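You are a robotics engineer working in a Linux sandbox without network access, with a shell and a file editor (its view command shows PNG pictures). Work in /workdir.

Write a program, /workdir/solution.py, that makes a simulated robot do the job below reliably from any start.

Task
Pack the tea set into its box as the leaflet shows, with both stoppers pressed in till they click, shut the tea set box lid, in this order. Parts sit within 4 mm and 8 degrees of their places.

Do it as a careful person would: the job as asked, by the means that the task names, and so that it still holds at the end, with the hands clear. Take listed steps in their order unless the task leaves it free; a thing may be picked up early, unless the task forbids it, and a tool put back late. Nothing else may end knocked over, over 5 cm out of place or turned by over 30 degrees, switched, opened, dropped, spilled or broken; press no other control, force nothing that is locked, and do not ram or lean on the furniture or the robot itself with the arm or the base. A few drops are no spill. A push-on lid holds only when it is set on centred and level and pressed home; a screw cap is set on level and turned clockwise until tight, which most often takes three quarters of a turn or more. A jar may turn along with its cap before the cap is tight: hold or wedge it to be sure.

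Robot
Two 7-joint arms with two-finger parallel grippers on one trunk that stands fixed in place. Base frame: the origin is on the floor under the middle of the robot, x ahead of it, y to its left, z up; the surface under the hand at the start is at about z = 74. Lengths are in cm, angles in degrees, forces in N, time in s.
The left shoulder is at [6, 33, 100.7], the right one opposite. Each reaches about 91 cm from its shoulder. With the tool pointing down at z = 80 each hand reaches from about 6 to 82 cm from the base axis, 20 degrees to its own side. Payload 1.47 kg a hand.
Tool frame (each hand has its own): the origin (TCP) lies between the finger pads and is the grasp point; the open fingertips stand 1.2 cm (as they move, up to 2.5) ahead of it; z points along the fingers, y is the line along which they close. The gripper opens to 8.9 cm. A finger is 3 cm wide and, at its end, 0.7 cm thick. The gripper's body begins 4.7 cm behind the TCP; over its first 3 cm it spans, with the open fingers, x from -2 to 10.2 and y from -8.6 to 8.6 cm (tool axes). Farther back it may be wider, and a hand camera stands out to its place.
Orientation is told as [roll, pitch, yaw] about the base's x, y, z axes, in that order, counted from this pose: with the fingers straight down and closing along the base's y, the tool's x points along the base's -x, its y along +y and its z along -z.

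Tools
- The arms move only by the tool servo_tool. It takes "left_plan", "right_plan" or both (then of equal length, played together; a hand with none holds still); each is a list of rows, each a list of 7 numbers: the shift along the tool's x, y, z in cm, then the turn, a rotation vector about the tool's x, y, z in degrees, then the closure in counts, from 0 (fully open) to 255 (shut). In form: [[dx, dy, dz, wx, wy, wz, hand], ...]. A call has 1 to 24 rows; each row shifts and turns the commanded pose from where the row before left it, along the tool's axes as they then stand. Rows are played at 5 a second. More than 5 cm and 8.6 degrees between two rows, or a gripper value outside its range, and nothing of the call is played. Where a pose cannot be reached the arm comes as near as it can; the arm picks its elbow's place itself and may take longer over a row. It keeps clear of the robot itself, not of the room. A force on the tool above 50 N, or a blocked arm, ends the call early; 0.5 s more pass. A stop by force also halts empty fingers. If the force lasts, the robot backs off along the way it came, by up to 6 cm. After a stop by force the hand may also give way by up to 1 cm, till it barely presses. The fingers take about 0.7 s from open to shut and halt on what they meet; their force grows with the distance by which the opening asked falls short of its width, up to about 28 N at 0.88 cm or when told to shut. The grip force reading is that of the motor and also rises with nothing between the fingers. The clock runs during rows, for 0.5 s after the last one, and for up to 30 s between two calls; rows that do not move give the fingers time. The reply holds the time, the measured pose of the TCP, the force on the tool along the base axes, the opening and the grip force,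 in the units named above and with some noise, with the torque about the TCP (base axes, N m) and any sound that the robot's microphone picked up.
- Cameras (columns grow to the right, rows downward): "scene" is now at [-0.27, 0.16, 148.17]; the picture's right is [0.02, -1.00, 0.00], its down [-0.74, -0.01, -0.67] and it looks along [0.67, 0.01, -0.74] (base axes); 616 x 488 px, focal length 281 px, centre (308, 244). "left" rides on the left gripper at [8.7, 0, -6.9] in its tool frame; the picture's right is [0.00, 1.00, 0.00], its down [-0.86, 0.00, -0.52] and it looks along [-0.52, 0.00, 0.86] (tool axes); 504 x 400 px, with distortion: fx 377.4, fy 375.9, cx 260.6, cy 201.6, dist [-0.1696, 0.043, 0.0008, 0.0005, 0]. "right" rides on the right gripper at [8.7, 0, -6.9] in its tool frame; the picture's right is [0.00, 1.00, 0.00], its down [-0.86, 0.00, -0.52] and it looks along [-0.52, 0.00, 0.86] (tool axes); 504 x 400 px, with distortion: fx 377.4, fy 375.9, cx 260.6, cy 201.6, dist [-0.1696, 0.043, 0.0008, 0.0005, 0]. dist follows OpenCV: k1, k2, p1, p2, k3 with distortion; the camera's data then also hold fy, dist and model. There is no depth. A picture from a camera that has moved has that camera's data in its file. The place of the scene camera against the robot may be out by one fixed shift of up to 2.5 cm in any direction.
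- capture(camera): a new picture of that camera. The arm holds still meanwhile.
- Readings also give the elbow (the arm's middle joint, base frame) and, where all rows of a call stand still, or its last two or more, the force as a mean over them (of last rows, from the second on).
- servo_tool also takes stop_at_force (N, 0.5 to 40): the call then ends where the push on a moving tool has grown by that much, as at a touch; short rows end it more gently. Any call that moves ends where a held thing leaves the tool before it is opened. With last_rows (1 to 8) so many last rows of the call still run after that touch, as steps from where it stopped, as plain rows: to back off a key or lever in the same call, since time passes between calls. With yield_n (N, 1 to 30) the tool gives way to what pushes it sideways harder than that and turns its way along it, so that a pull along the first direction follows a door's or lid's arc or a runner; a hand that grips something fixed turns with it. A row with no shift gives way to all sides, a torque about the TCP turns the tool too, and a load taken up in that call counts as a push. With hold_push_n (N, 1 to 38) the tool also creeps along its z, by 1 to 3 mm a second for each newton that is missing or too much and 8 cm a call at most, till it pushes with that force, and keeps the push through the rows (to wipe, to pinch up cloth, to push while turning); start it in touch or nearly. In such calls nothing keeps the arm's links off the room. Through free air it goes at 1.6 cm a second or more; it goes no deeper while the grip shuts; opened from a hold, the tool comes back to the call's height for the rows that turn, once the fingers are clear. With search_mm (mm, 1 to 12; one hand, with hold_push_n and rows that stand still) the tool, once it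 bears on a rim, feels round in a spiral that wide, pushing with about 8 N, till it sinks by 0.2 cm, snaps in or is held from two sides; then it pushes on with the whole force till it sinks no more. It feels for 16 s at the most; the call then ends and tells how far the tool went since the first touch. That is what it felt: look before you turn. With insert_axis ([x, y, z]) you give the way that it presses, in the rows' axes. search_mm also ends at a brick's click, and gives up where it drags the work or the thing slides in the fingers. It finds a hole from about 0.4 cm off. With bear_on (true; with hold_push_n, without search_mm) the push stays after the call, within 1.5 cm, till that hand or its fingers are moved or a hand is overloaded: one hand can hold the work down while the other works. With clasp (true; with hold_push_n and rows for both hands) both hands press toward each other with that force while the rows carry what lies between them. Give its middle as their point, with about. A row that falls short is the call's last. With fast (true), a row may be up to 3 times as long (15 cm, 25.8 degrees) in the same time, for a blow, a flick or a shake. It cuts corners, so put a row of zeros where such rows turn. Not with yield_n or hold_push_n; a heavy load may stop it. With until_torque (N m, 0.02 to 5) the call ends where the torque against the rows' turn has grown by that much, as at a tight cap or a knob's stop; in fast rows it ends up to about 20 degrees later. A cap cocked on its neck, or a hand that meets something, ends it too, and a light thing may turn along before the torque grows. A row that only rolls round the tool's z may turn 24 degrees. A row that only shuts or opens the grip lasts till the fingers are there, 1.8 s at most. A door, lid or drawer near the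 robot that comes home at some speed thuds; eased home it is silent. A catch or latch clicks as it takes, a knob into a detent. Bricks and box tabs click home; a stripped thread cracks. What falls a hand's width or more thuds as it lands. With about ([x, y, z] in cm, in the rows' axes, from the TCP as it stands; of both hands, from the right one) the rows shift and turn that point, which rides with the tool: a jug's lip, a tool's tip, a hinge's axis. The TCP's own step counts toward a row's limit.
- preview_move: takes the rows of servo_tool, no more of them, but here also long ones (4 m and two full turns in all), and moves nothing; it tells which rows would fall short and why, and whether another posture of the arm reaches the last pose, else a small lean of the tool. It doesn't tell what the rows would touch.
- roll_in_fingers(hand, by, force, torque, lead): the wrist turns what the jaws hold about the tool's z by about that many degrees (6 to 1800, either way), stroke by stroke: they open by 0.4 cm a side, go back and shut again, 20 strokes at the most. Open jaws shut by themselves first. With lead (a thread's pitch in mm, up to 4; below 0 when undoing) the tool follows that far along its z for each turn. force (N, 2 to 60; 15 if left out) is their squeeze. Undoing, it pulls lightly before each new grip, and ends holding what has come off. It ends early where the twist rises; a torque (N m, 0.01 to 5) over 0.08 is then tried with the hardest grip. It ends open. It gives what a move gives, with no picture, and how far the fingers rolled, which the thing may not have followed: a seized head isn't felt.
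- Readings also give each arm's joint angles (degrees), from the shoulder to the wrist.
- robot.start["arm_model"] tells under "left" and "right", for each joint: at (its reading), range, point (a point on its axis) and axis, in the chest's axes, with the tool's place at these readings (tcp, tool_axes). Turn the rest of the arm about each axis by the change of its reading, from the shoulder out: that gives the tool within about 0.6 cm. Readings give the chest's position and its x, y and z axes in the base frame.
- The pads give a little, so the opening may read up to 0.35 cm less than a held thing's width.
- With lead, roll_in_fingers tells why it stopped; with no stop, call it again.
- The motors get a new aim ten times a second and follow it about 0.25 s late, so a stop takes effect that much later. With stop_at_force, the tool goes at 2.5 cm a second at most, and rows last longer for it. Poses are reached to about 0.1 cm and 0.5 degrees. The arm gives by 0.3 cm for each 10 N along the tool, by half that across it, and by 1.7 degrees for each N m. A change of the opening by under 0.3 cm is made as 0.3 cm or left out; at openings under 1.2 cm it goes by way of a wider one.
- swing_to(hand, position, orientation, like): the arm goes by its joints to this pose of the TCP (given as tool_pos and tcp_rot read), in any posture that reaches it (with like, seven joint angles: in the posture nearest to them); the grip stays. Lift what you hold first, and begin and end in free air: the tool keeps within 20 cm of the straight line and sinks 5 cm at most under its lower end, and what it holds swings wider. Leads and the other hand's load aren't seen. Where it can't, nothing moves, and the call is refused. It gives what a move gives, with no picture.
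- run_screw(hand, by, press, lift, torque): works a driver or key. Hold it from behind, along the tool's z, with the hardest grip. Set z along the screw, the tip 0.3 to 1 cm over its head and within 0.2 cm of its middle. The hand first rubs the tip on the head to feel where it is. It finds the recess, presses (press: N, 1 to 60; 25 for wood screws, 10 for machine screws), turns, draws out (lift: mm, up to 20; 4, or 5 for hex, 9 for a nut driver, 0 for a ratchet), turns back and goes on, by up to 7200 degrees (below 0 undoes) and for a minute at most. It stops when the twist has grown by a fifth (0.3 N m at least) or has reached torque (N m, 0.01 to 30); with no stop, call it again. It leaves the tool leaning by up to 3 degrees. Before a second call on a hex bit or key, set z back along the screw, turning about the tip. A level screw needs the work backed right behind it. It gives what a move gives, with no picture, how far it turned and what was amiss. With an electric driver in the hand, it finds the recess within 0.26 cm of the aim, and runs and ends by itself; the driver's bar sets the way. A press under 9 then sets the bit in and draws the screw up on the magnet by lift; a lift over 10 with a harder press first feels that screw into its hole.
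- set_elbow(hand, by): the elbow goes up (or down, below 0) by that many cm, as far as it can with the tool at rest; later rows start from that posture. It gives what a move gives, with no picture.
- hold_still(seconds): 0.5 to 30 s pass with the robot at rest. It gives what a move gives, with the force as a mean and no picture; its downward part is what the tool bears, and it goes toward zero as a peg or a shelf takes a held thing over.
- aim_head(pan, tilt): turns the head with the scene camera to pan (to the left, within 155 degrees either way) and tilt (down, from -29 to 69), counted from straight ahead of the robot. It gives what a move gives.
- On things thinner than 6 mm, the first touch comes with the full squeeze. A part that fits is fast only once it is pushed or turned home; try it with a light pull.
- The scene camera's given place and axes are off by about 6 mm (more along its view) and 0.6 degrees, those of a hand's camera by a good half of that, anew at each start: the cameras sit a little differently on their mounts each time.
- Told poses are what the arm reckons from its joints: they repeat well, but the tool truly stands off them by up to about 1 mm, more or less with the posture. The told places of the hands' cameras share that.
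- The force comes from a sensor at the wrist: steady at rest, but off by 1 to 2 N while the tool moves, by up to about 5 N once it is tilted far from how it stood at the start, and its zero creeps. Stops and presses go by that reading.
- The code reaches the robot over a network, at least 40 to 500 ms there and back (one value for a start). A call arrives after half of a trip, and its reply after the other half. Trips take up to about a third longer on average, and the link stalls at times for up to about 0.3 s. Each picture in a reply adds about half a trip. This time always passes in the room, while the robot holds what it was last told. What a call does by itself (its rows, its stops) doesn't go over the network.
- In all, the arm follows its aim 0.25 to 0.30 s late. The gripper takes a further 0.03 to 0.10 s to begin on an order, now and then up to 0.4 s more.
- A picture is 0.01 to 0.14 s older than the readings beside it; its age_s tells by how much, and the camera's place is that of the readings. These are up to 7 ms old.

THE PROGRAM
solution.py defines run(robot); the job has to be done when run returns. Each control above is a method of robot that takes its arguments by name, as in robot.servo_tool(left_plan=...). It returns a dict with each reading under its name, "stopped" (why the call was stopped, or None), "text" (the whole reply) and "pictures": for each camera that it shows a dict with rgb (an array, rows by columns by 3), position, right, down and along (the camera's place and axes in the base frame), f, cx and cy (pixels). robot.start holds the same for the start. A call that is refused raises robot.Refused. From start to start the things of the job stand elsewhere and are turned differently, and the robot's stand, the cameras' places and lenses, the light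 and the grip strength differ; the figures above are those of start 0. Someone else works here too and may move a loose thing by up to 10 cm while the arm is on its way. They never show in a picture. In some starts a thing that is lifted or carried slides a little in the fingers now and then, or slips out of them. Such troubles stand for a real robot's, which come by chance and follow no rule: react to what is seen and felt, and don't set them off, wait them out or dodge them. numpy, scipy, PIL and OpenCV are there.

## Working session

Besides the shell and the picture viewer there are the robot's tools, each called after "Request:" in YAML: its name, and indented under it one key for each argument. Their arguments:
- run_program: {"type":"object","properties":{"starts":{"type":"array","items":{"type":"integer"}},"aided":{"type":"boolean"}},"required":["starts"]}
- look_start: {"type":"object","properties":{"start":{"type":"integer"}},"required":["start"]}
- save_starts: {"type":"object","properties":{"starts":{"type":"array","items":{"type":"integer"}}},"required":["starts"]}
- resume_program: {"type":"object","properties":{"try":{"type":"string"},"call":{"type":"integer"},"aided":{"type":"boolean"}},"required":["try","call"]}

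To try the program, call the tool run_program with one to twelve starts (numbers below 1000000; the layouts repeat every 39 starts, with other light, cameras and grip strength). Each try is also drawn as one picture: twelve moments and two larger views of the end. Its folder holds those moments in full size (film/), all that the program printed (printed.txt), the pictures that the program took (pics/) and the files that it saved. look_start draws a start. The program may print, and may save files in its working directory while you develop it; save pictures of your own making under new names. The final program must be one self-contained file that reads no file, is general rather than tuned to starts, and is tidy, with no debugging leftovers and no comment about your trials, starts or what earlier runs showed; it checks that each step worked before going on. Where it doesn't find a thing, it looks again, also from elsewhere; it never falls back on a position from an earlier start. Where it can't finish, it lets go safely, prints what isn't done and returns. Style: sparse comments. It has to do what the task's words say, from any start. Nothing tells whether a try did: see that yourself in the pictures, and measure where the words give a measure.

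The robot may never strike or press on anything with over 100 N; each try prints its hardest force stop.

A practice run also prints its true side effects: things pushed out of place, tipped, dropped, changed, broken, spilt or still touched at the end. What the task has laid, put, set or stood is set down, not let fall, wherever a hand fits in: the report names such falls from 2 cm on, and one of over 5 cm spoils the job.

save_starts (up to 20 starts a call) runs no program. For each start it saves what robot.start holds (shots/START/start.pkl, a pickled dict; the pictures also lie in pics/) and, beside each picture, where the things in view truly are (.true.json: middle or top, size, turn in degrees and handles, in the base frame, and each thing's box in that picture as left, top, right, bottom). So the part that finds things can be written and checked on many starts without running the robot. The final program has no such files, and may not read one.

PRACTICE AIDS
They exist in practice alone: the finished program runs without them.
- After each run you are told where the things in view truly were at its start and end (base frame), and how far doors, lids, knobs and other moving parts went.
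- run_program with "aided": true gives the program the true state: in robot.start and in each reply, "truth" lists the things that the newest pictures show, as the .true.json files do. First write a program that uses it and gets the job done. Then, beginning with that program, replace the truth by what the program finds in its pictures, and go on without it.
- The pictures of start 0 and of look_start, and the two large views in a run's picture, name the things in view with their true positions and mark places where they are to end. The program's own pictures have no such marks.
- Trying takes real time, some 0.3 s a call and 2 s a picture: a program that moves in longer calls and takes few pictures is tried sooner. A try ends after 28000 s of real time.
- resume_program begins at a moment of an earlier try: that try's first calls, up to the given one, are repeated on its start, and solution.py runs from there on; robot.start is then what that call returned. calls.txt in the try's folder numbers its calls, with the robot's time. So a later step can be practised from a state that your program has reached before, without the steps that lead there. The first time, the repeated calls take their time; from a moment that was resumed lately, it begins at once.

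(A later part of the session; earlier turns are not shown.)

```bash
cd /workdir; wc -l src/*.py; ls runs | tail -12; cat dev/ed.py; cat dev/trace.py
```

```text
   371 src/a_models.py
   237 src/b_arm.py
   456 src/c_vision.py
    87 src/d_scene.py
   230 src/e_world.py
   375 src/f_plan.py
   740 src/g_job.py
  2496 total
052_start171
052_start172
053_start172
053_start173
053_start174
053_start175
053_start176
053_start177
053_start178
053_start179
053_start180
053_start181
def sub(f,a,b,n=1):
    f='/workdir/'+f; s=open(f).read(); assert s.count(a)>=1,(f,a); open(f,'w').write(s.replace(a,b,n))
def cut(f,a,b,new):
    f='/workdir/'+f; s=open(f).read(); i=s.index(a); j=s.index(b,i+1) if b else len(s); open(f,'w').write(s[:i]+new+s[j:])
A,B,C,D,E,F,G,T='src/a_models.py src/b_arm.py src/c_vision.py src/d_scene.py src/e_world.py src/f_plan.py src/g_job.py dev/trace.py'.split()


# ---- development tracing
import pickle, traceback, sys, time
_LOG, _PICS, _TXT = [], [], []
np.set_printoptions(precision=2, suppress=True, linewidth=200)
def _say(*a): _TXT.append(' '.join(str(x) for x in a))
def _elbow(h, out):
    a = copy.copy(next(a for a in _P.arms if a.side == h)); a.reading = out
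    return np.round(out[h + '_elbow'] - a.chain.forward(a.chain.solve(a.state[None])[0])[2][0, 3]).astype(int)
class _Robot:
    def __init__(s, r): s.r, s.start, s.Refused, s.n, s.clock, s.truth = r, r.start, r.Refused, 0, 0, []
    def __getattr__(s, name):
        def call(**k):
            out = getattr(s.r, name)(**k); s.n += 1; s.clock = out.get('clock', s.clock)
            who = [f.name for f in traceback.extract_stack()[:-1] if f.name not in ('w', '<module>', 'run', 'work', 'play', 'follow', '_run0') and 'solution' in f.filename][-4:]
            if len(_PICS) >= _LIMIT['pics']: raise _Abort
            if name == 'capture':
                p = dict(out['pictures'][k['camera']]); p['rgb'] = cv2.imencode('.png', p['rgb'])[1]
                arm = next((a for a in _P.arms if a.side == k['camera']), None); s.truth = out.get('truth', [])
                _PICS.append(dict(n=s.n, who=who, pic=p, side=k['camera'], truth=s.truth, tool=arm and arm.pose, opening=arm and float(arm.read('opening')), eye=arm and arm.eye.copy(), balance=arm and arm.balance.copy(),
                                  box=_P.world.box.copy(), angle=_P.world.angle, load=arm and arm.load and (arm.load.kind.name, arm.load.pose.copy()), parts=[(q.kind.name, q.pose.copy(), q.seat and SEATS.index(q.seat)) for q in _P.world.parts]))
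                _say(s.n, 'PIC', len(_PICS) - 1, k['camera'], '>'.join(who))
            else:
                h = k.get('hand') or ('left' if 'left_plan' in k else 'right')
                heard = [l for l in out['text'].splitlines() if l.startswith('heard')]
                _say(s.n, '%.0f' % s.clock, h[0], '>'.join(who), len(k.get(h + '_plan', [])), np.array(out[h + '_tool_pos']), np.array(out[h + '_tcp_rot']), 'F', np.array(out[h + '_wrist_force']), 'o', out[h + '_opening'], out[h + '_grip_force'], 'J', np.round(out[h + '_joint angles']).astype(int), 'M', np.array(out[h + '_moment']), *heard, (out['stopped'] or '')[:90])
            return out
        return call
def _wrap(name):
    f = globals()[name]
    def w(view, *a, **k):
        r = f(view, *a, **k)
        caller = sys._getframe(1).f_code.co_name
        if caller not in ('fit_part', 'judge', 'find_pockets', 'turn_of', 'any_way_up'):
            T0 = a[1] if name != 'find_pockets' else a[0]; B = k.get('axes', a[5] if len(a) > 5 else None); B = T0 if B is None else B
            _say('   ', caller, getattr(a[0], 'name', 'box'), 'agree %.2f' % r[1], 'd', twist(inverse(B) @ r[0] @ inverse(T0) @ B)[:3], 'rot', B[:3, :3].T @ Rotation.from_matrix(r[0][:3, :3] @ T0[:3, :3].T).as_rotvec(degrees=True))
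        return r
    globals()[name] = w
for _n in ('fit', 'fit_part', 'find_pockets'): _wrap(_n)
_judge = judge
def judge(view, guesses):
    o = _judge(view, guesses)
    if sys._getframe(1).f_code.co_name == 'inspect': _say('    judge', [(v.kind.name, round(float(v.score), 2), round(float(v.shown), 2), (v.pose - guesses[0][1])[:2, 3].round(2).tolist()) for v in o])
    return o
_print = print
class _Abort(BaseException): pass
_LIMIT = dict(pics=150, prints=10)
_NP = [0]
def print(*a):
    if sys.exc_info()[0] not in (None, Mishap): _say(traceback.format_exc()); _print('BUG', traceback.format_exc()[-250:])
    _say('!!', *a); _print('[%d]' % _P.robot.n, *a); _NP[0] += 1
    if _NP[0] == _LIMIT['prints']: _LIMIT['pics'] = 0; raise _Abort
def _true(part):
    tr = _P.robot.truth; box = [t for t in tr if t['name'] == 'tea set box']; key = part.kind.name.split()[-1]
    ts = [t for t in tr if t['name'].endswith(key)]
    if not ts: return None
    t = min(ts, key=lambda t: norm(np.array(t['centre']) - apply(part.pose, (0, 0, part.kind.height / 2))))
    ref = _P.world.seat_pose(part.seat) if part.seat else part.pose
    be = np.r_[np.array(box[0]['centre'][:2]) - _P.world.box[:2, 3], 0] if box else np.zeros(3)
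    d = (np.array(t['centre']) - be * bool(part.seat) - apply(ref, (-0.75 * (part.kind is POT), 0, part.kind.height / 2))) @ ref[:3, :3]
    return None if norm(d) > 3 else ('true', d.round(2).tolist(), 'yaw', round(wrap(t['yaw'] - yaw_of(ref), part.kind.period or 1e-9)), 'tilt', t.get('tilt'), 'box', be[:2].round(2).tolist())
def _meth(cls, name, show):
    f = getattr(cls, name)
    def w(self, *a, **k):
        r = f(self, *a, **k); _say('  ##', name, show(self, a, r)); return r
    setattr(cls, name, w)
_meth(Packer, 'calibrate', lambda s, a, r: (a[0].eye, a[0].balance, s.world.box[:3, 3], round(yaw_of(s.world.box), 2)))
_meth(World, 'note', lambda s, a, r: 'missing ' + ','.join(k.name for k in s.missing().elements()) + ' | extra ' + ','.join(k.name for k in (Counter(p.kind for p in s.parts) - Counter(q.kind for q in SEATS)).elements()))
_meth(Packer, 'reach_for', lambda s, a, r: (a[0].kind.name, a[0].at, round(yaw_of(a[0].pose)), r.arm.side, r.take, r.put, r.short, _true(a[0])))
_meth(Packer, 'feel_down', lambda s, a, r: (r, round(a[0].state[2] - a[1][2], 2)))
_meth(Packer, 'check_box', lambda s, a, r: (s.world.angle, s.world.box[:2, 3], yaw_of(s.world.box)))
_meth(Packer, 'seek', lambda s, a, r: (a[1].kind.name, a[1].at, [(t['name'], t['centre'], t.get('tilt')) for t in s.robot.truth if t.get('tilt', 0) > 3 or norm(np.array(t['centre'][:2]) - a[1].at[:2]) < 6]))
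_meth(World, 'fit_fallen', lambda s, a, r: 'any_way_up %s %s match %.2f lean %.0f dir %.0f %s from %s views %d' % (a[1].name, s.on_table(a[2]), r[1], lean_of(r[0]), bearing(r[0][:3, 2]), apply(r[0], UP * a[1].height / 2), a[2], len(a[0])))
_meth(Packer, 'sits_well', lambda s, a, r: (a[1].kind.name, bool(r), twist(inverse(s.world.seat_pose(a[1].seat)) @ a[1].pose), _true(a[1])))
_Packer = Packer
def Packer(robot):
    global _P
    _P = _Packer(robot); return _P
_run0 = run
def run(robot):
    t0 = time.process_time()
    try: _run0(_Robot(robot))
    except _Abort: _print('aborted')
    except Exception: _print(traceback.format_exc()[-350:]); _say(traceback.format_exc())
    finally:
        open('trace.txt', 'w').write('\n'.join(_TXT)); pickle.dump(_PICS, open('pics.pkl', 'wb'))
        np.savez_compressed('map.npz', seen=_P.world.seen, bare=_P.world.bare, clutter=_P.world.clutter)
        _print('calls', _P.robot.n, 'pics', len(_PICS), 'cpu %.0f' % (time.process_time() - t0))
_fl = follow_lid
def follow_lid(view, box, angle, span):
    r = _fl(view, box, angle, span); _say('  ## follow_lid', angle, r, box[:2, 3], round(yaw_of(box), 1)); return r
_rec = _Packer.recover
def _recover(self, arm):
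    try: return _rec(self, arm)
    except Exception as e:
        _say('!! in recover', traceback.format_exc()[-600:]); _print('in recover:', repr(e)[:100]); raise
_Packer.recover = _recover
```

```bash
cd /workdir; cat src/b_arm.py
```

```text
# ---------------------------------------------------------------- the arms

CAMERA = np.array([[0, -0.856, -0.517, 8.7], [1, 0, 0, 0], [0, -0.517, 0.856, -6.9], [0, 0, 0, 1]])


def tip_ahead(opening):
    return float(np.interp(opening, [0, 1.88, 3.68, 5.4, 7.2, OPEN], [2.45, 2.52, 2.45, 2.21, 1.8, 1.21]))


def finger_balls(opening):
    """Balls (x, y, z, radius) that fill both fingers, in the tool frame."""
    y, tip = opening / 2, tip_ahead(opening)
    elbow = np.array([np.interp(opening, [0, 3.7, OPEN], [4.0, 5.6, 7.4]), tip - 7.6])
    knuckle = np.array([y + 1.2, tip - 4.7])
    balls = [(x, y + 0.35, tip - h, 0.38) for x in (-1.25, 0, 1.25) for h in (0.35, 1.3, 2.4, 3.6)]
    balls += [(x, y + 0.85, tip - h, 0.42) for x in (-0.5, 0.5) for h in (1.25, 2.2, 3.2)]
    balls += [(x, *knuckle, 1.0) for x in (-0.6, 0.6)]
    balls += [(0, *(knuckle + elbow) / 2, 1.5), (0, *elbow, 1.7)]
    return np.r_[balls, np.multiply(balls, [1, -1, 1, 1])]


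BODY_BALLS = np.array([(0.2, y, -7.2, 3.1) for y in (-2.6, 0, 2.6)] +
                      [(0, y, z, 4.0) for y in (-1.4, 1.4) for z in (-10.5, -13.5)] +
                      [(0, 0, z, 4.9) for z in (-17, -21, -25)] +
                      [(-4.6, 0, -9.3, 2.4), (-4.6, 0, -11.2, 2.4), (9.2, 0, -8.5, 2.5), (6.3, 0, -10.5, 1.6)])


class Chain:
    """Kinematics of one arm, solved for the posture with the elbow up."""

    def __init__(self, start, side):
        model = start['arm_model'][side]
        chest = frame(start['chest position'])
        chest[:3, :3] = np.transpose(start['chest axes'])
        self.rest, self.range = np.radians(model['at']), np.radians(model['range'])
        self.points = apply(chest, model['point'])
        self.axes = np.array(model['axis']) @ chest[:3, :3].T
        self.axes /= norm(self.axes)[:, None]
        self.cross = np.array([np.cross(np.eye(3), a) for a in self.axes])
        self.tcp = apply(chest, model['tcp'])
        self.tool = Rotation.from_matrix(chest[:3, :3] @ np.transpose(model['tool_axes'])).as_matrix()
        self.shoulder = self.points[0]

    def forward(self, q):
        turn = (q - self.rest)[..., None, None]
        steps = np.eye(3) + np.sin(turn) * self.cross + (1 - np.cos(turn)) * (self.cross @ self.cross)
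        R, t = np.tile(np.eye(3), (len(q), 1, 1)), np.zeros((len(q), 3))
        points, axes = np.empty((2, len(q), 7, 3))
        for i in range(7):
            points[:, i], axes[:, i] = R @ self.points[i] + t, R @ self.axes[i]
            R = R @ steps[:, i]
            t = points[:, i] - R @ self.points[i]
        return R @ self.tcp + t, R @ self.tool, points, axes

    def azimuth(self, states):
        wrist = backed_off(states, 24.7)[..., :3] - self.shoulder
        return np.degrees(np.arctan2(wrist[..., 1], np.maximum(wrist[..., 0], 3)))

    def unwound(self, states):
        """The same states, with the heading that the last joint can reach without a full turn."""
        states, azimuth = np.array(states, float), self.azimuth(states)
        states[..., 3] = azimuth + wrap(states[..., 3] - azimuth)
        return states

    def guess(self, states, T):
        upper, fore, offset = 29.77, 35.12, 7.6
        azimuth = self.azimuth(states)
        wrist = T[:, :3, 3] - 24.7 * T[:, :3, 2] - self.shoulder
        lean = np.arctan2(T[:, 0, 2] * cos(azimuth) + T[:, 1, 2] * sin(azimuth), -T[:, 2, 2])
        out, up = norm(wrist[:, :2]) - offset * np.cos(lean), wrist[:, 2] - offset * np.sin(lean)
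        d = np.clip(np.hypot(out, up), 14, 64)
        q = np.zeros((len(T), 7))
        q[:, 0] = np.radians(azimuth) * self.axes[0, 2]
        q[:, 1] = np.arctan2(out, up) - np.arccos((upper**2 + d**2 - fore**2) / (2 * upper * d)) - 0.177
        q[:, 3] = np.pi + 0.4 - np.arccos((upper**2 + fore**2 - d**2) / (2 * upper * fore))
        q[:, 5] = np.pi - lean - q[:, 1] - q[:, 3]
        q[:, 6] = np.radians(azimuth - states[:, 3]) * np.sign(self.axes[6] @ self.tool[:, 2])
        return q

    def solve(self, states):
        """Joint angles for the states, and whether each is well within the arm's range."""
        T = tool_frame(states)
        q = self.guess(states, T)
        for _ in range(10):
            tcp, R, points, axes = self.forward(q)
            error = np.c_[(T[:, :3, 3] - tcp) / 30,
                          Rotation.from_matrix(T[:, :3, :3] @ R.transpose(0, 2, 1)).as_rotvec()]
            if np.abs(error).max() < 1e-3:
                break
            J = np.concatenate([np.cross(axes, tcp[:, None] - points) / 30, axes], 2)
            J[:, 2] = 0
            step = np.linalg.solve(J @ J.transpose(0, 2, 1) + 5e-4 * np.eye(7), J @ error[..., None])[..., 0]
            q += step * np.minimum(1, 0.5 / (np.abs(step).max(1, keepdims=True) + 1e-9))
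        inside = (q > self.range[:, 0] + 0.12) & (q < self.range[:, 1] - 0.12)
        return q, (norm(error) < 0.005) & inside.all(1) & (q[:, 3] > 0.62) & (q[:, 5] > 0.2)

    def balls(self, q):
        """Balls along the upper arm, forearm and wrist."""
        points = self.forward(q)[2]
        share = np.linspace(0, 1, 8)[:, None]
        centres = np.concatenate([points[:, None, 1] + share[3:] * (points[:, None, 3] - points[:, None, 1]),
                                  points[:, None, 3] + share[1:] * (points[:, None, 5] - points[:, None, 3])], 1)
        return centres, np.full(centres.shape[1], 6.5)

    def sweep(self, a, b):
        """Joint angles and tool poses on a swing from one (joints, pose) to another."""
        count = 2 + int(norm((b[0] - a[0]) * [70, 70, 50, 55, 30, 30, 14]) / 1.5)
        share = np.linspace(0, 1, count)[:, None]
        q = a[0] + share * (b[0] - a[0])
        tcp, R = self.forward(q)[:2]
        poses = np.tile(np.eye(4), (count, 1, 1))
        poses[:, :3, :3] = R
        poses[:, :3, 3] = tcp + (1 - share) * (a[1][:3, 3] - tcp[0]) + share * (b[1][:3, 3] - tcp[-1])
        return q, poses


class Arm:
    def __init__(self, robot, side):
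        self.robot, self.side, self.reading = robot, side, robot.start
        self.chain = Chain(robot.start, side)
        self.home = np.array([28, 48 * SIDES[side], 112, 10 * SIDES[side], 10.0])
        self.aimed, self.opening, self.load, self.trail = self.pose, OPEN, None, []
        self.sounds, self.bumped = '', None
        self.eye, self.balance, self.wide_view = np.zeros(6), np.zeros(2), None

    def read(self, name):
        return np.array(self.reading[f'{self.side}_{name}'], float)

    @property
    def pose(self):
        T = frame(self.read('tool_pos'))
        T[:3, :3] = Rotation.from_euler('xyz', self.read('tcp_rot'), degrees=True).as_matrix() @ DOWN
        return T

    @property
    def state(self):
        T = self.pose
        return self.chain.unwound([*T[:3, 3], bearing(T[:2, 1]) + 90, np.degrees(np.arctan2(T[2, 0], -T[2, 2]))])

    @property
    def posture(self):
        return np.radians(self.read('joint angles')), self.pose

    def wrench(self, about):
        """The force on the tool, and its torque about a point in N cm."""
        force = self.read('wrist_force')
        return np.array([force, 100 * self.read('moment') + np.cross(self.pose[:3, 3] - about, force)])

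    def posture_at(self, state):
        return self.chain.solve(state[None])[0][0], tool_frame(state)

    def balls(self, posture):
        """The room that the arm takes up."""
        links, radii = self.chain.balls(posture[0][None])
        hand = np.r_[BODY_BALLS, [(0, y, -2, 4) for y in (-2.5, 2.5)]]
        return np.r_[np.c_[links[0], radii + 1.5], np.c_[apply(posture[1], hand[:, :3]), hand[:, 3] + 1.5]]

    def take_in(self, reply):
        self.reading = reply
        self.sounds += ''.join(line for line in reply['text'].splitlines() if line.startswith('heard'))
        return reply['stopped']

    def heard(self, sound):
        """Whether this sound has come since the last asking."""
        sounds, self.sounds = self.sounds, ''
        return sound in sounds

    def swing(self, posture):
        """Move by the joints or, after a bump, gently in rows. Gives the reason if the move was stopped."""
        joints, T = posture
        self.trail.append(self.state)
        if not self.bumped:
            with suppress(self.robot.Refused):
                self.bumped = self.take_in(self.robot.swing_to(
                    hand=self.side, position=T[:3, 3].tolist(), like=np.degrees(joints).tolist(),
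                    orientation=Rotation.from_matrix(T[:3, :3] @ DOWN).as_euler('xyz', degrees=True).tolist()))
                self.aimed = self.pose if self.bumped else T
                return self.bumped
        self.bumped = self.follow(np.r_[self.chain.sweep(self.posture, posture)[1][1:], [T]], stop_at_force=12)
        return self.bumped

    def play(self, rows, **options):
        closure = float(np.clip(255 * (1 - self.opening / OPEN), 0, 255))
        plan = [[*map(float, row), closure] for row in rows]
        if stopped := self.take_in(self.robot.servo_tool(**{f'{self.side}_plan': plan}, **options)):
            self.aimed = self.pose
        return stopped

    def follow(self, poses, **options):
        """Move through the poses. Gives the reason if the move was stopped."""
        for first in range(0, len(poses), 23):
            rows = []
            for goal in poses[first:first + 23]:
                row = twist(inverse(self.aimed) @ goal)
                rows.append(row / max(1, norm(row[:3]) / 4.9, norm(row[3:]) / 8.5))
                self.aimed = self.aimed @ frame(rows[-1][:3], rows[-1][3:])
            if stopped := self.play(rows + [np.zeros(6)], **options):
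                return stopped
            if norm(twist(inverse(self.aimed) @ self.pose) * [1, 1, 1, 0.2, 0.2, 0.2]) > 0.6:
                self.aimed = self.pose
        return None

    def line(self, goal, step=1.0, **options):
        return self.follow(tool_frame(between(self.state, self.chain.unwound(goal), step, 4)), **options)

    def align(self, goal):
        """Come to rest exactly at the goal."""
        for _ in range(2):
            if stopped := self.line(goal):
                return stopped
            if norm(twist(inverse(self.aimed) @ self.pose) * [1, 1, 1, 0.1, 0.1, 0.1]) < 0.13:
                break
            self.play(np.zeros((1, 6)))
            self.aimed = self.pose
        return None

    def grip(self, opening):
        if abs(opening - self.opening) > 0.01:
            self.opening = opening
            self.play(np.zeros((1, 6)))

    def let_go(self):
        self.grip(min(self.opening + SQUEEZE + LEEWAY, OPEN))
        self.load = None
        self.line(shifted(self.state, UP * HOVER))

    def holds_load(self):
        return self.load is not None and self.read('opening') > self.opening + 0.3

    def look(self):
        view = View(self.robot.capture(camera=self.side)['pictures'][self.side], self.balance)
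        view.mount(self.eye)
        balls = finger_balls(float(self.read('opening')))
        view.cover_balls(apply(self.pose, balls[:, :3]), balls[:, 3] + 0.15)
        return view
```

```bash
cd /workdir; cat src/g_job.py | sed -n 1,420p
```

```text
# ---------------------------------------------------------------- the job

RESETTINGS = 4      # how often a part that does not sit well is taken up again
YIELDING = 0.03     # cm by which the hand gives way to the lid for each N


class Packer:
    def __init__(self, robot):
        self.robot, self.world = robot, World()
        self.arms = [Arm(robot, side) for side in SIDES]
        self.planner = Planner(self.world, self.arms)
        self.head_error, self.tries, self.resettings = np.zeros(3), Counter(), Counter()
        self.origins = {}       # for each arm, the part that it took last and how
        self.lowering = []      # the moves that have lowered the lid
        self.leading = None     # the move of the hand that took the lid last
        self.recent = []        # the views since a part was last taken
        self.examined = []      # (kind, place) where a fallen part was looked for
        self.fell = {}          # where a part of each kind has last left the hand by itself

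    def free_arms(self):
        return [arm for arm in self.arms if arm not in self.planner.holds]

    # Moving and looking

    def go(self, arm, goal, opening=None):
        opening = arm.opening if opening is None else opening
        arm.grip(min(opening, arm.opening))
        for posture in self.planner.route(arm, goal):
            stopped = arm.swing(posture)
            if arm.heard('thud') and self.world.angle and not (self.planner.holds or self.world.in_doubt):
                self.world.in_doubt = True
                raise Mishap('something has fallen, perhaps the lid')
            if stopped or norm(arm.pose[:3, 3] - posture[1][:3, 3]) > 1.5:
                raise Mishap(f'the {arm.side} hand did not arrive: {stopped}')
        arm.grip(opening)

    def park(self, arm):
        if arm not in self.planner.holds and norm(arm.state[:3] - arm.home[:3]) > 3:
            self.go(arm, arm.home)

    def travel(self, arm, goal, opening=None):
        for other in set(self.arms) - {arm}:
            self.park(other)
        self.go(arm, goal, opening)

    def look(self, arm):
        view = arm.look()
        view.solids = self.world.solids()
        for holder, balls in self.planner.holds.items():
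            if holder is not arm:
                view.cover_balls(balls[:, :3], balls[:, 3] - 1.5)
        self.recent = self.recent[-40:] + [view]
        return view

    def viewpoints(self, arm, targets, distance):
        """Free states, at random, from which the hand's camera looks at the targets."""
        random = self.planner.random
        states = np.c_[np.zeros((len(targets), 3)), random.uniform(-180, 180, len(targets)),
                       random.choice([0, 15, 31, 31, 45, 60, 75], len(targets))]
        camera = tool_frame(states) @ CAMERA
        states = arm.chain.unwound(shifted(states, targets - distance * camera[:, :3, 2] - camera[:, :3, 3]))
        states = states[(states[:, 2] > TABLE + 11) & (np.abs(states[:, 3] - arm.chain.azimuth(states)) < 150)]
        return states[self.planner.room(arm, states, OPEN, least=3) > 3] if len(states) else states

    def imagine(self, arm, state):
        return arm.wide_view.but(pose=tool_frame(state) @ CAMERA, solids=self.world.solids())

    def look_from_head(self):
        picture = self.robot.capture(camera='scene')['pictures']['scene']
        scene = View(picture, np.median(View(picture).tone[..., :2], (0, 1)))
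        scene.pose = frame(self.head_error) @ scene.told
        return scene

    def spot_box(self):
        """Find the open box with the head's camera, which is turned if it has to be."""
        for aim in (None, (0, 45), (25, 45), (-25, 45), (0, 30)):
            if aim:
                self.robot.aim_head(pan=aim[0], tilt=aim[1])
            scene = self.look_from_head()
            box, _, match = find_box(scene)
            if match > 0.75:
                return scene, box
        raise Mishap('the open box was not found')

    def prepare(self):
        for arm in self.arms[::-1]:
            arm.swing(arm.posture_at(arm.home))
            arm.wide_view = arm.look()
        scene, box = self.spot_box()
        self.world.box = box
        self.world.furnish(scene)
        views = []
        for arm in self.arms:
            views += self.calibrate(arm)
            self.head_error = self.world.box[:3, 3] - box[:3, 3]
            scene.pose = frame(self.head_error) @ scene.told
            self.world.furnish(scene)
        for view in views:
            view.solids = self.world.solids()
            self.world.note(view)

    def calibrate(self, arm):
        """Look at the box from several sides, to find both it and how the camera sits on the hand."""
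        world, views, boxes, headings = self.world, [], [], []
        for distance in (36, 21, 33, 21, 30, 36):
            targets = apply(world.box, self.planner.random.uniform((-9, -8, FOAM), (9, 3, FOAM), (400, 3)))
            edges = apply(world.box, BOX_EDGES[::8, 0])

            def merit(state):
                new = min((abs(wrap(state[3] - other)) for other in headings), default=0)
                return np.sqrt(self.imagine(arm, state).shows(edges).mean()) * (60 + new) - 0.3 * abs(state[4] - 20)

            state = max(self.viewpoints(arm, targets, distance), key=merit, default=None)
            if state is None:
                continue
            self.travel(arm, state, OPEN)
            view = self.look(arm)
            view.solids = view.solids[1:]
            box, agree = find_pockets(view, world.box, 1.2 if views else 4.5)
            if agree > 0.4:
                world.box = box
                views.append(view)
                boxes.append(box)
                headings.append(state[3])
            if len(views) == 4:
                break
        if len(views) < 2:
            raise Mishap(f'the {arm.side} camera could not make out the box')
        arm.eye, world.box = fit_mount(views, boxes)
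        around = apply(world.box, outline(rectangle(-23, 23, -16, 11, 0), 1, True)[:, 0])
        for view in views:
            view.solids = world.solids()
        tints = np.vstack([view.sample(view.project(around[view.shows(around)]))[:, :2] for view in views])
        cast = np.median(np.r_[tints[norm(tints) < 0.22], [(0, 0)]], 0)
        arm.balance = arm.balance + cast
        for view in views:
            view.tone[..., :2] -= cast
        return views

    def survey(self, enough, passes=1):
        """Look over the table till enough() holds or nothing is left to see."""
        world = self.world
        for _ in range(20):
            doubtful = [part.at for part in world.loose() if not part.sure and world.missing()[part.kind]]
            wanted = np.vstack([world.cells[(world.seen < passes) & world.on_table(world.cells, 2)][::3], *doubtful * 60])
            if enough() or not len(wanted):
                break
            options = []
            for arm in self.free_arms():
                targets = self.planner.random.choice(wanted, 450)
                for state in self.viewpoints(arm, targets, 35 if passes == 1 else 27)[:90]:
                    effort = 150 + norm((state - arm.state) * [1, 1, 1, 0.2, 0.4]) + 0.7 * abs(state[4] - 31)
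                    gain = world.in_view(self.imagine(arm, state), wanted).sum()
                    options.append((gain / effort, arm, state))
            merit, arm, state = max(options, key=lambda option: option[0], default=(0, None, None))
            if merit == 0:
                break
            self.travel(arm, state, OPEN)
            world.note(self.look(arm))
        return enough()

    def close_up(self, point, distance=22, besides=()):
        """A picture of a place from near by: from above, or from another side than these views."""
        def effort(arm, state):
            along = (tool_frame(state) @ CAMERA)[:3, 2]
            askew = max((100 * along @ view.pose[:3, 2] for view in besides), default=0.5 * abs(state[4] - 31))
            return norm((state - arm.state) * [1, 1, 1, 0.2, 0.4]) + 4 * askew

        for farther in (0, 5, 10, 17):
            options = [(arm, state) for arm in self.free_arms()
                       for state in self.viewpoints(arm, np.tile(point, (300, 1)), distance + farther)
                       if self.world.in_view(self.imagine(arm, state), point[None])[0]]
            if options:
                arm, state = min(options, key=lambda option: effort(*option))
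                self.travel(arm, state, OPEN)
                return self.look(arm)
        raise Mishap('no hand can get a close look')

    def refit_box(self, view, load=None):
        world, covered = self.world, view.covered.copy()
        for part in world.parts + [load] * bool(load):
            view.paint(apply(part.pose, part.kind.hull), covered, grow=3)
        view = view.but(covered=covered, solids=view.solids[1:])
        if view.shows(apply(world.box, BOX_EDGES[:, 0])).sum() > 30:
            box, agree = follow_box(view, world.box)
            if agree > 0.5:
                world.set_box(box)
                world.checked = False
            elif agree < 0.35 and not world.checked:
                world.in_doubt = True
                raise Mishap('the box is not where it was')

    def check_box(self):
        """See from the head where the box stands and at which angle its lid rests."""
        world = self.world
        for arm in self.arms:
            self.park(arm)
        box, world.angle, match = find_box(self.look_from_head(), world.box, world.rest)
        if match > 0.8 and norm(twist(inverse(world.box) @ box) * [1, 1, 0, 0, 0, 0.3]) > 1:
            world.set_box(box)
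        world.in_doubt, world.checked = False, True

    # Taking and putting

    def reach_for(self, part, target):
        """Bring a hand over the part and look at it from there. Gives the way to move it."""
        for looks in range(5):
            way = self.planner.way(part, target, self.free_arms())
            if way is None:
                raise Mishap(f'no grip for the {part.kind.name}')
            hover = shifted(way.take, UP * HOVER)
            if looks and norm((way.arm.state - hover) * [1, 1, 1, 0.06, 0.06]) < 1.5:
                break
            self.travel(way.arm, hover, part.gape)
            if looks < 4:
                self.inspect(self.look(way.arm), part)
            if looks == 0 and not part.turn_seen:
                self.inspect(self.close_up(part.at + UP * part.kind.height, 17), part)
        return way

    def inspect(self, view, part):
        kind = part.kind
        if not self.world.on_table(part.at):
            self.measure([view], part, 0.02)
            return
        sightings = judge(view, [(other, part.pose) for other in KINDS if other.colour == kind.colour])
        if sightings:
            part.weight = 0
            self.world.update(part, view, sightings)
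        if not any(one.kind is kind and one.score > 0.35 for one in sightings):
            self.world.forget(part, 14)
            self.world.note(view)
        if part.kind is not kind or part not in self.world.parts:
            raise Mishap(f'the {kind.name} is not where it was seen')

    def take(self, part, way):
        arm, kind, world = way.arm, part.kind, self.world
        arm.align(shifted(way.take, UP * 3))
        if arm.line(way.take, 0.5, stop_at_force=6) and arm.state[2] > way.take[2] + 0.3:
            self.give_way(arm, way.take, f'the fingers met something at the {kind.name}')
        arm.grip(part.width - SQUEEZE)
        width = float(arm.read('opening'))
        if not part.width - 0.6 < width < part.width + 0.5:
            empty = width < arm.opening + 0.2
            if empty:
                world.mirages.append((kind, part.at))
            if empty or world.on_table(part.at):
                world.forget(part, 14)
            arm.grip(part.gape)
            self.give_way(arm, way.take, f'the fingers missed the {kind.name}')
        tool = arm.pose
        across = (part.at - tool[:3, 3]) @ tool[:3, 1] * tool[:3, 1]
        turn = wrap(arm.state[3] - yaw_of(part.pose), 180) if kind is SCOOP else 0
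        arm.load = Part(kind, inverse(tool) @ frame(-across) @ part.pose @ frame(turn=turn))
        world.parts.remove(part)
        self.origins[arm], self.recent = (part, way), []
        if stopped := arm.line(shifted(way.take, UP * HOVER), 1.0):
            raise Mishap(f'lifting the {kind.name} was stopped: {stopped}')

    def give_way(self, arm, state, reason):
        self.planner.setbacks.append((arm, state))
        arm.line(shifted(arm.state, UP * (state[2] + HOVER - arm.state[2])))
        raise Mishap(reason)

    def sight_load(self, arm, jolted):
        """Measure how the held part sits in the fingers. Gives the picture and the part's pose."""
        view, tool, load = self.look(arm), arm.pose, arm.load
        kind, width = load.kind, float(arm.read('opening'))
        if not arm.holds_load():
            raise Mishap(f'the {kind.name} slipped out of the fingers')
        tip = tip_ahead(width)
        fingers = [cuboid(tool, (-1.55, 1.55), y, (tip - 5, tip + 0.05))
                   for y in ((width / 2, width / 2 + 1.3), (-width / 2 - 1.3, -width / 2))]
        close, pose = [view.but(covered=0 * view.covered, solids=fingers)], tool @ load.pose
        pads, turn = frame(apply(pose, UP * kind.contact), arm.state[3]), bool(kind.period)
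        rough = fit_part(close, kind, pose, (0.5, 0.1, 0.5, 1, 5, 0), (1.0, 0.5, 0.2), False, pads)[0]
        starts = [(pose, 0.05), (rough, 0.05), *[(frame(-UP * slide) @ pose, 0.15) for slide in (0.35, 0.7, 1.05)]]
        firm, *slid = (fit_part(close, kind, start, (0.08, 0.05, rise, 0.3, 1 + 2 * jolted, 2 * turn), (0.25, 0.15, 0.1), True, pads)
                       for start, rise in starts)
        pose, agree = max(firm, *slid, key=lambda found: found[1] + 0.15 * (found is firm))
        if agree > 0.4:
            load.pose = inverse(tool) @ pose
        return view, Part(kind, tool @ load.pose)

    def aim(self, arm, target, heading):
        """The state at which the held part stands upright at the target."""
        held, period = arm.load.pose, arm.load.kind.period
        state = np.array([0, 0, 0, heading, upright_tilt(held)])
        if period:
            state[3] += wrap(yaw_of(target) - yaw_of(tool_frame(state) @ held), period)
        return shifted(state, target[:3, 3] - (tool_frame(state) @ held)[:3, 3])

    def put(self, way, seat):
        """Lower the held part into its seat, feeling past any rim that it meets."""
        arm, world, kind = way.arm, self.world, seat.kind
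        nudge = np.zeros(3)
        for attempt in range(5):
            held = arm.load.at
            self.refit_box(*self.sight_load(arm, attempt > 0))
            nudge *= norm(arm.load.at - held) < 0.35
            target = world.seat_pose(seat)
            if seat.host:
                target[:2, 3] = (target[:3, 3] + apply(world.filling(host_seat(seat)).pose, seat.at))[:2] / 2
            goal = shifted(self.aim(arm, target, way.put[3]), nudge)
            goal[2] = max(goal[2], way.put[2] + way.short - (0.1 if way.short else 1))
            depth = 1.0 if seat.host else FOAM - seat.at[2]
            if stopped := arm.align(shifted(goal, UP * (depth + 0.5 - way.short))):
                raise Mishap(f'lowering the {kind.name} was stopped: {stopped}')
            margin = 0.45 if kind in STOPPERS or way.short else 0.2
            away = self.feel_down(arm, shifted(goal, UP * margin), apply(target, UP * depth))
            if away is not None:
                nudge += 0.16 * away
            elif self.press_home(arm, shifted(goal, UP * min(way.put[2] + way.short - goal[2], 0))):
                part = Part(kind, target, seat=seat)
                self.release(arm, part)
                return part
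            arm.line(shifted(goal, UP * HOVER), 1.0)
        self.give_way(arm, goal, f'the {kind.name} does not go into its place')

    def feel_down(self, arm, goal, mouth):
        """Go down to the goal. If the load bears on a rim on the way, gives the way off that rim."""
        free = arm.wrench(mouth)
        for _ in range(3):
            if arm.line(goal, 0.25, stop_at_force=3.5):
                arm.line(shifted(arm.state, -0.25 * UP))
            force, torque = arm.wrench(mouth) - free
            if arm.state[2] < goal[2] + 0.2 and force[2] < 1 + 0.7 * norm(force[:2]):
                return None
            if norm(force) > 1.2:
                break
        away = force * [1, 1, 0] + np.cross(torque, UP) / arm.load.kind.extent
        return away / max(norm(away), 0.3)

    def press_home(self, arm, goal):
        if arm.load.kind not in STOPPERS:
            arm.line(goal, 0.25, stop_at_force=2)
            return True
        for force in (13, 19, 25):
            arm.line(shifted(goal, -UP * force / 8), 0.15, stop_at_force=force)
            if arm.heard('snap'):
                return True
        return False

    def release(self, arm, part):
        self.world.parts.append(part)
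        arm.let_go()

    def measure(self, views, part, rise):
        """Fit a part that is in the box. Gives the share of its edges that agree."""
        kind, world, boxes = part.kind, self.world, []
        for view in views:
            self.refit_box(view)
            boxes.append(world.box)
        views = [view.but(pose=world.box @ inverse(box) @ view.pose, solids=view.solids + [world.foam()])
                 for view, box in zip(views, boxes)]
        spread = (0.3, 0.3, rise, 2, 2 * len(views), 4 * (kind is SCOOP))
        fits = [fit_part(views, kind, part.pose, spread, (0.5, 0.25, 0.12))]
        if kind is SCOOP:       # its edges are easily mistaken for those of its slot
            fits += [fit_part(views, kind, part.pose @ frame((0, y, 0), turn), spread, (0.12, 0.1))
                     for y, turn in grid((-0.1, 0, 0.1), (-1, 0, 1))]
        part.pose, agree = max(fits, key=lambda found: found[1])
        for view in views if len(kind.marks) else ():
            turned, clarity = turn_of(view, kind, part.pose)
            if clarity * view.scale(part.at) > 1.8:
                part.turn_to(yaw_of(turned), clarity * view.scale(part.at))
        return agree

    def sits_well(self, arm, part):
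        """Whether a packed part is as the leaflet shows. In any doubt, a look from another side decides."""
        kind, views = part.kind, [self.look(arm)]

        def well():
            part.pose, part.turn_weight = self.world.seat_pose(part.seat), 0
            agree = self.measure(views, part, 0.12 * len(views))
            off = inverse(self.world.seat_pose(part.seat)) @ part.pose
            end_on_rim = kind is SCOOP and abs(off[2, 0]) > sin(1.7)
            return (agree > 0.4 and norm(off[:3, 3]) < 0.38 and lean_of(off) < 5 and not end_on_rim
                    and abs(wrap(yaw_of(off), kind.period or 1)) < {POT_LID: 12, POT: 8}.get(kind, 5.5))

        if well() and part.turn_seen and kind not in (SCOOP, PITCHER):
            return True
        with suppress(Mishap):
            views.append(self.close_up(part.at + UP * kind.belly, 19, views))
        return well()

    def carry(self, way):
        try:
            self.go(way.arm, shifted(way.put, UP * HOVER))
        except Mishap:
            if way.arm.holds_load():
                self.planner.setbacks.append((way.arm, way.put))
            raise

    def pack(self, part, seat):
        way = self.reach_for(part, self.world.seat_pose(seat))
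        self.take(part, way)
        self.carry(way)
        part = self.put(way, seat)
        if not self.sits_well(way.arm, part) and part.kind not in STOPPERS:
            part.seat, part.trust = None, 1.0
            raise Mishap(f'the {part.kind.name} does not sit well')

    def stage(self, part, seat, shunned=None):
        """Move the part to a place on the table from which it can be packed."""
        if way := self.planner.righting(part, self.free_arms()):
            self.travel(way.arm, shifted(way.take, UP * HOVER), part.gape)
        elif (target := self.planner.staging(part, self.free_arms(), seat, shunned)) is not None:
            way = self.reach_for(part, target)
        else:
            return self.tow(part)
        self.take(part, way)
        self.carry(way)
        self.set_down(way.arm, part, way.put)
        return True

    def make_room(self, wanted):
        """Move away a part that stands close by."""
        near = [part for part in self.world.loose()
```

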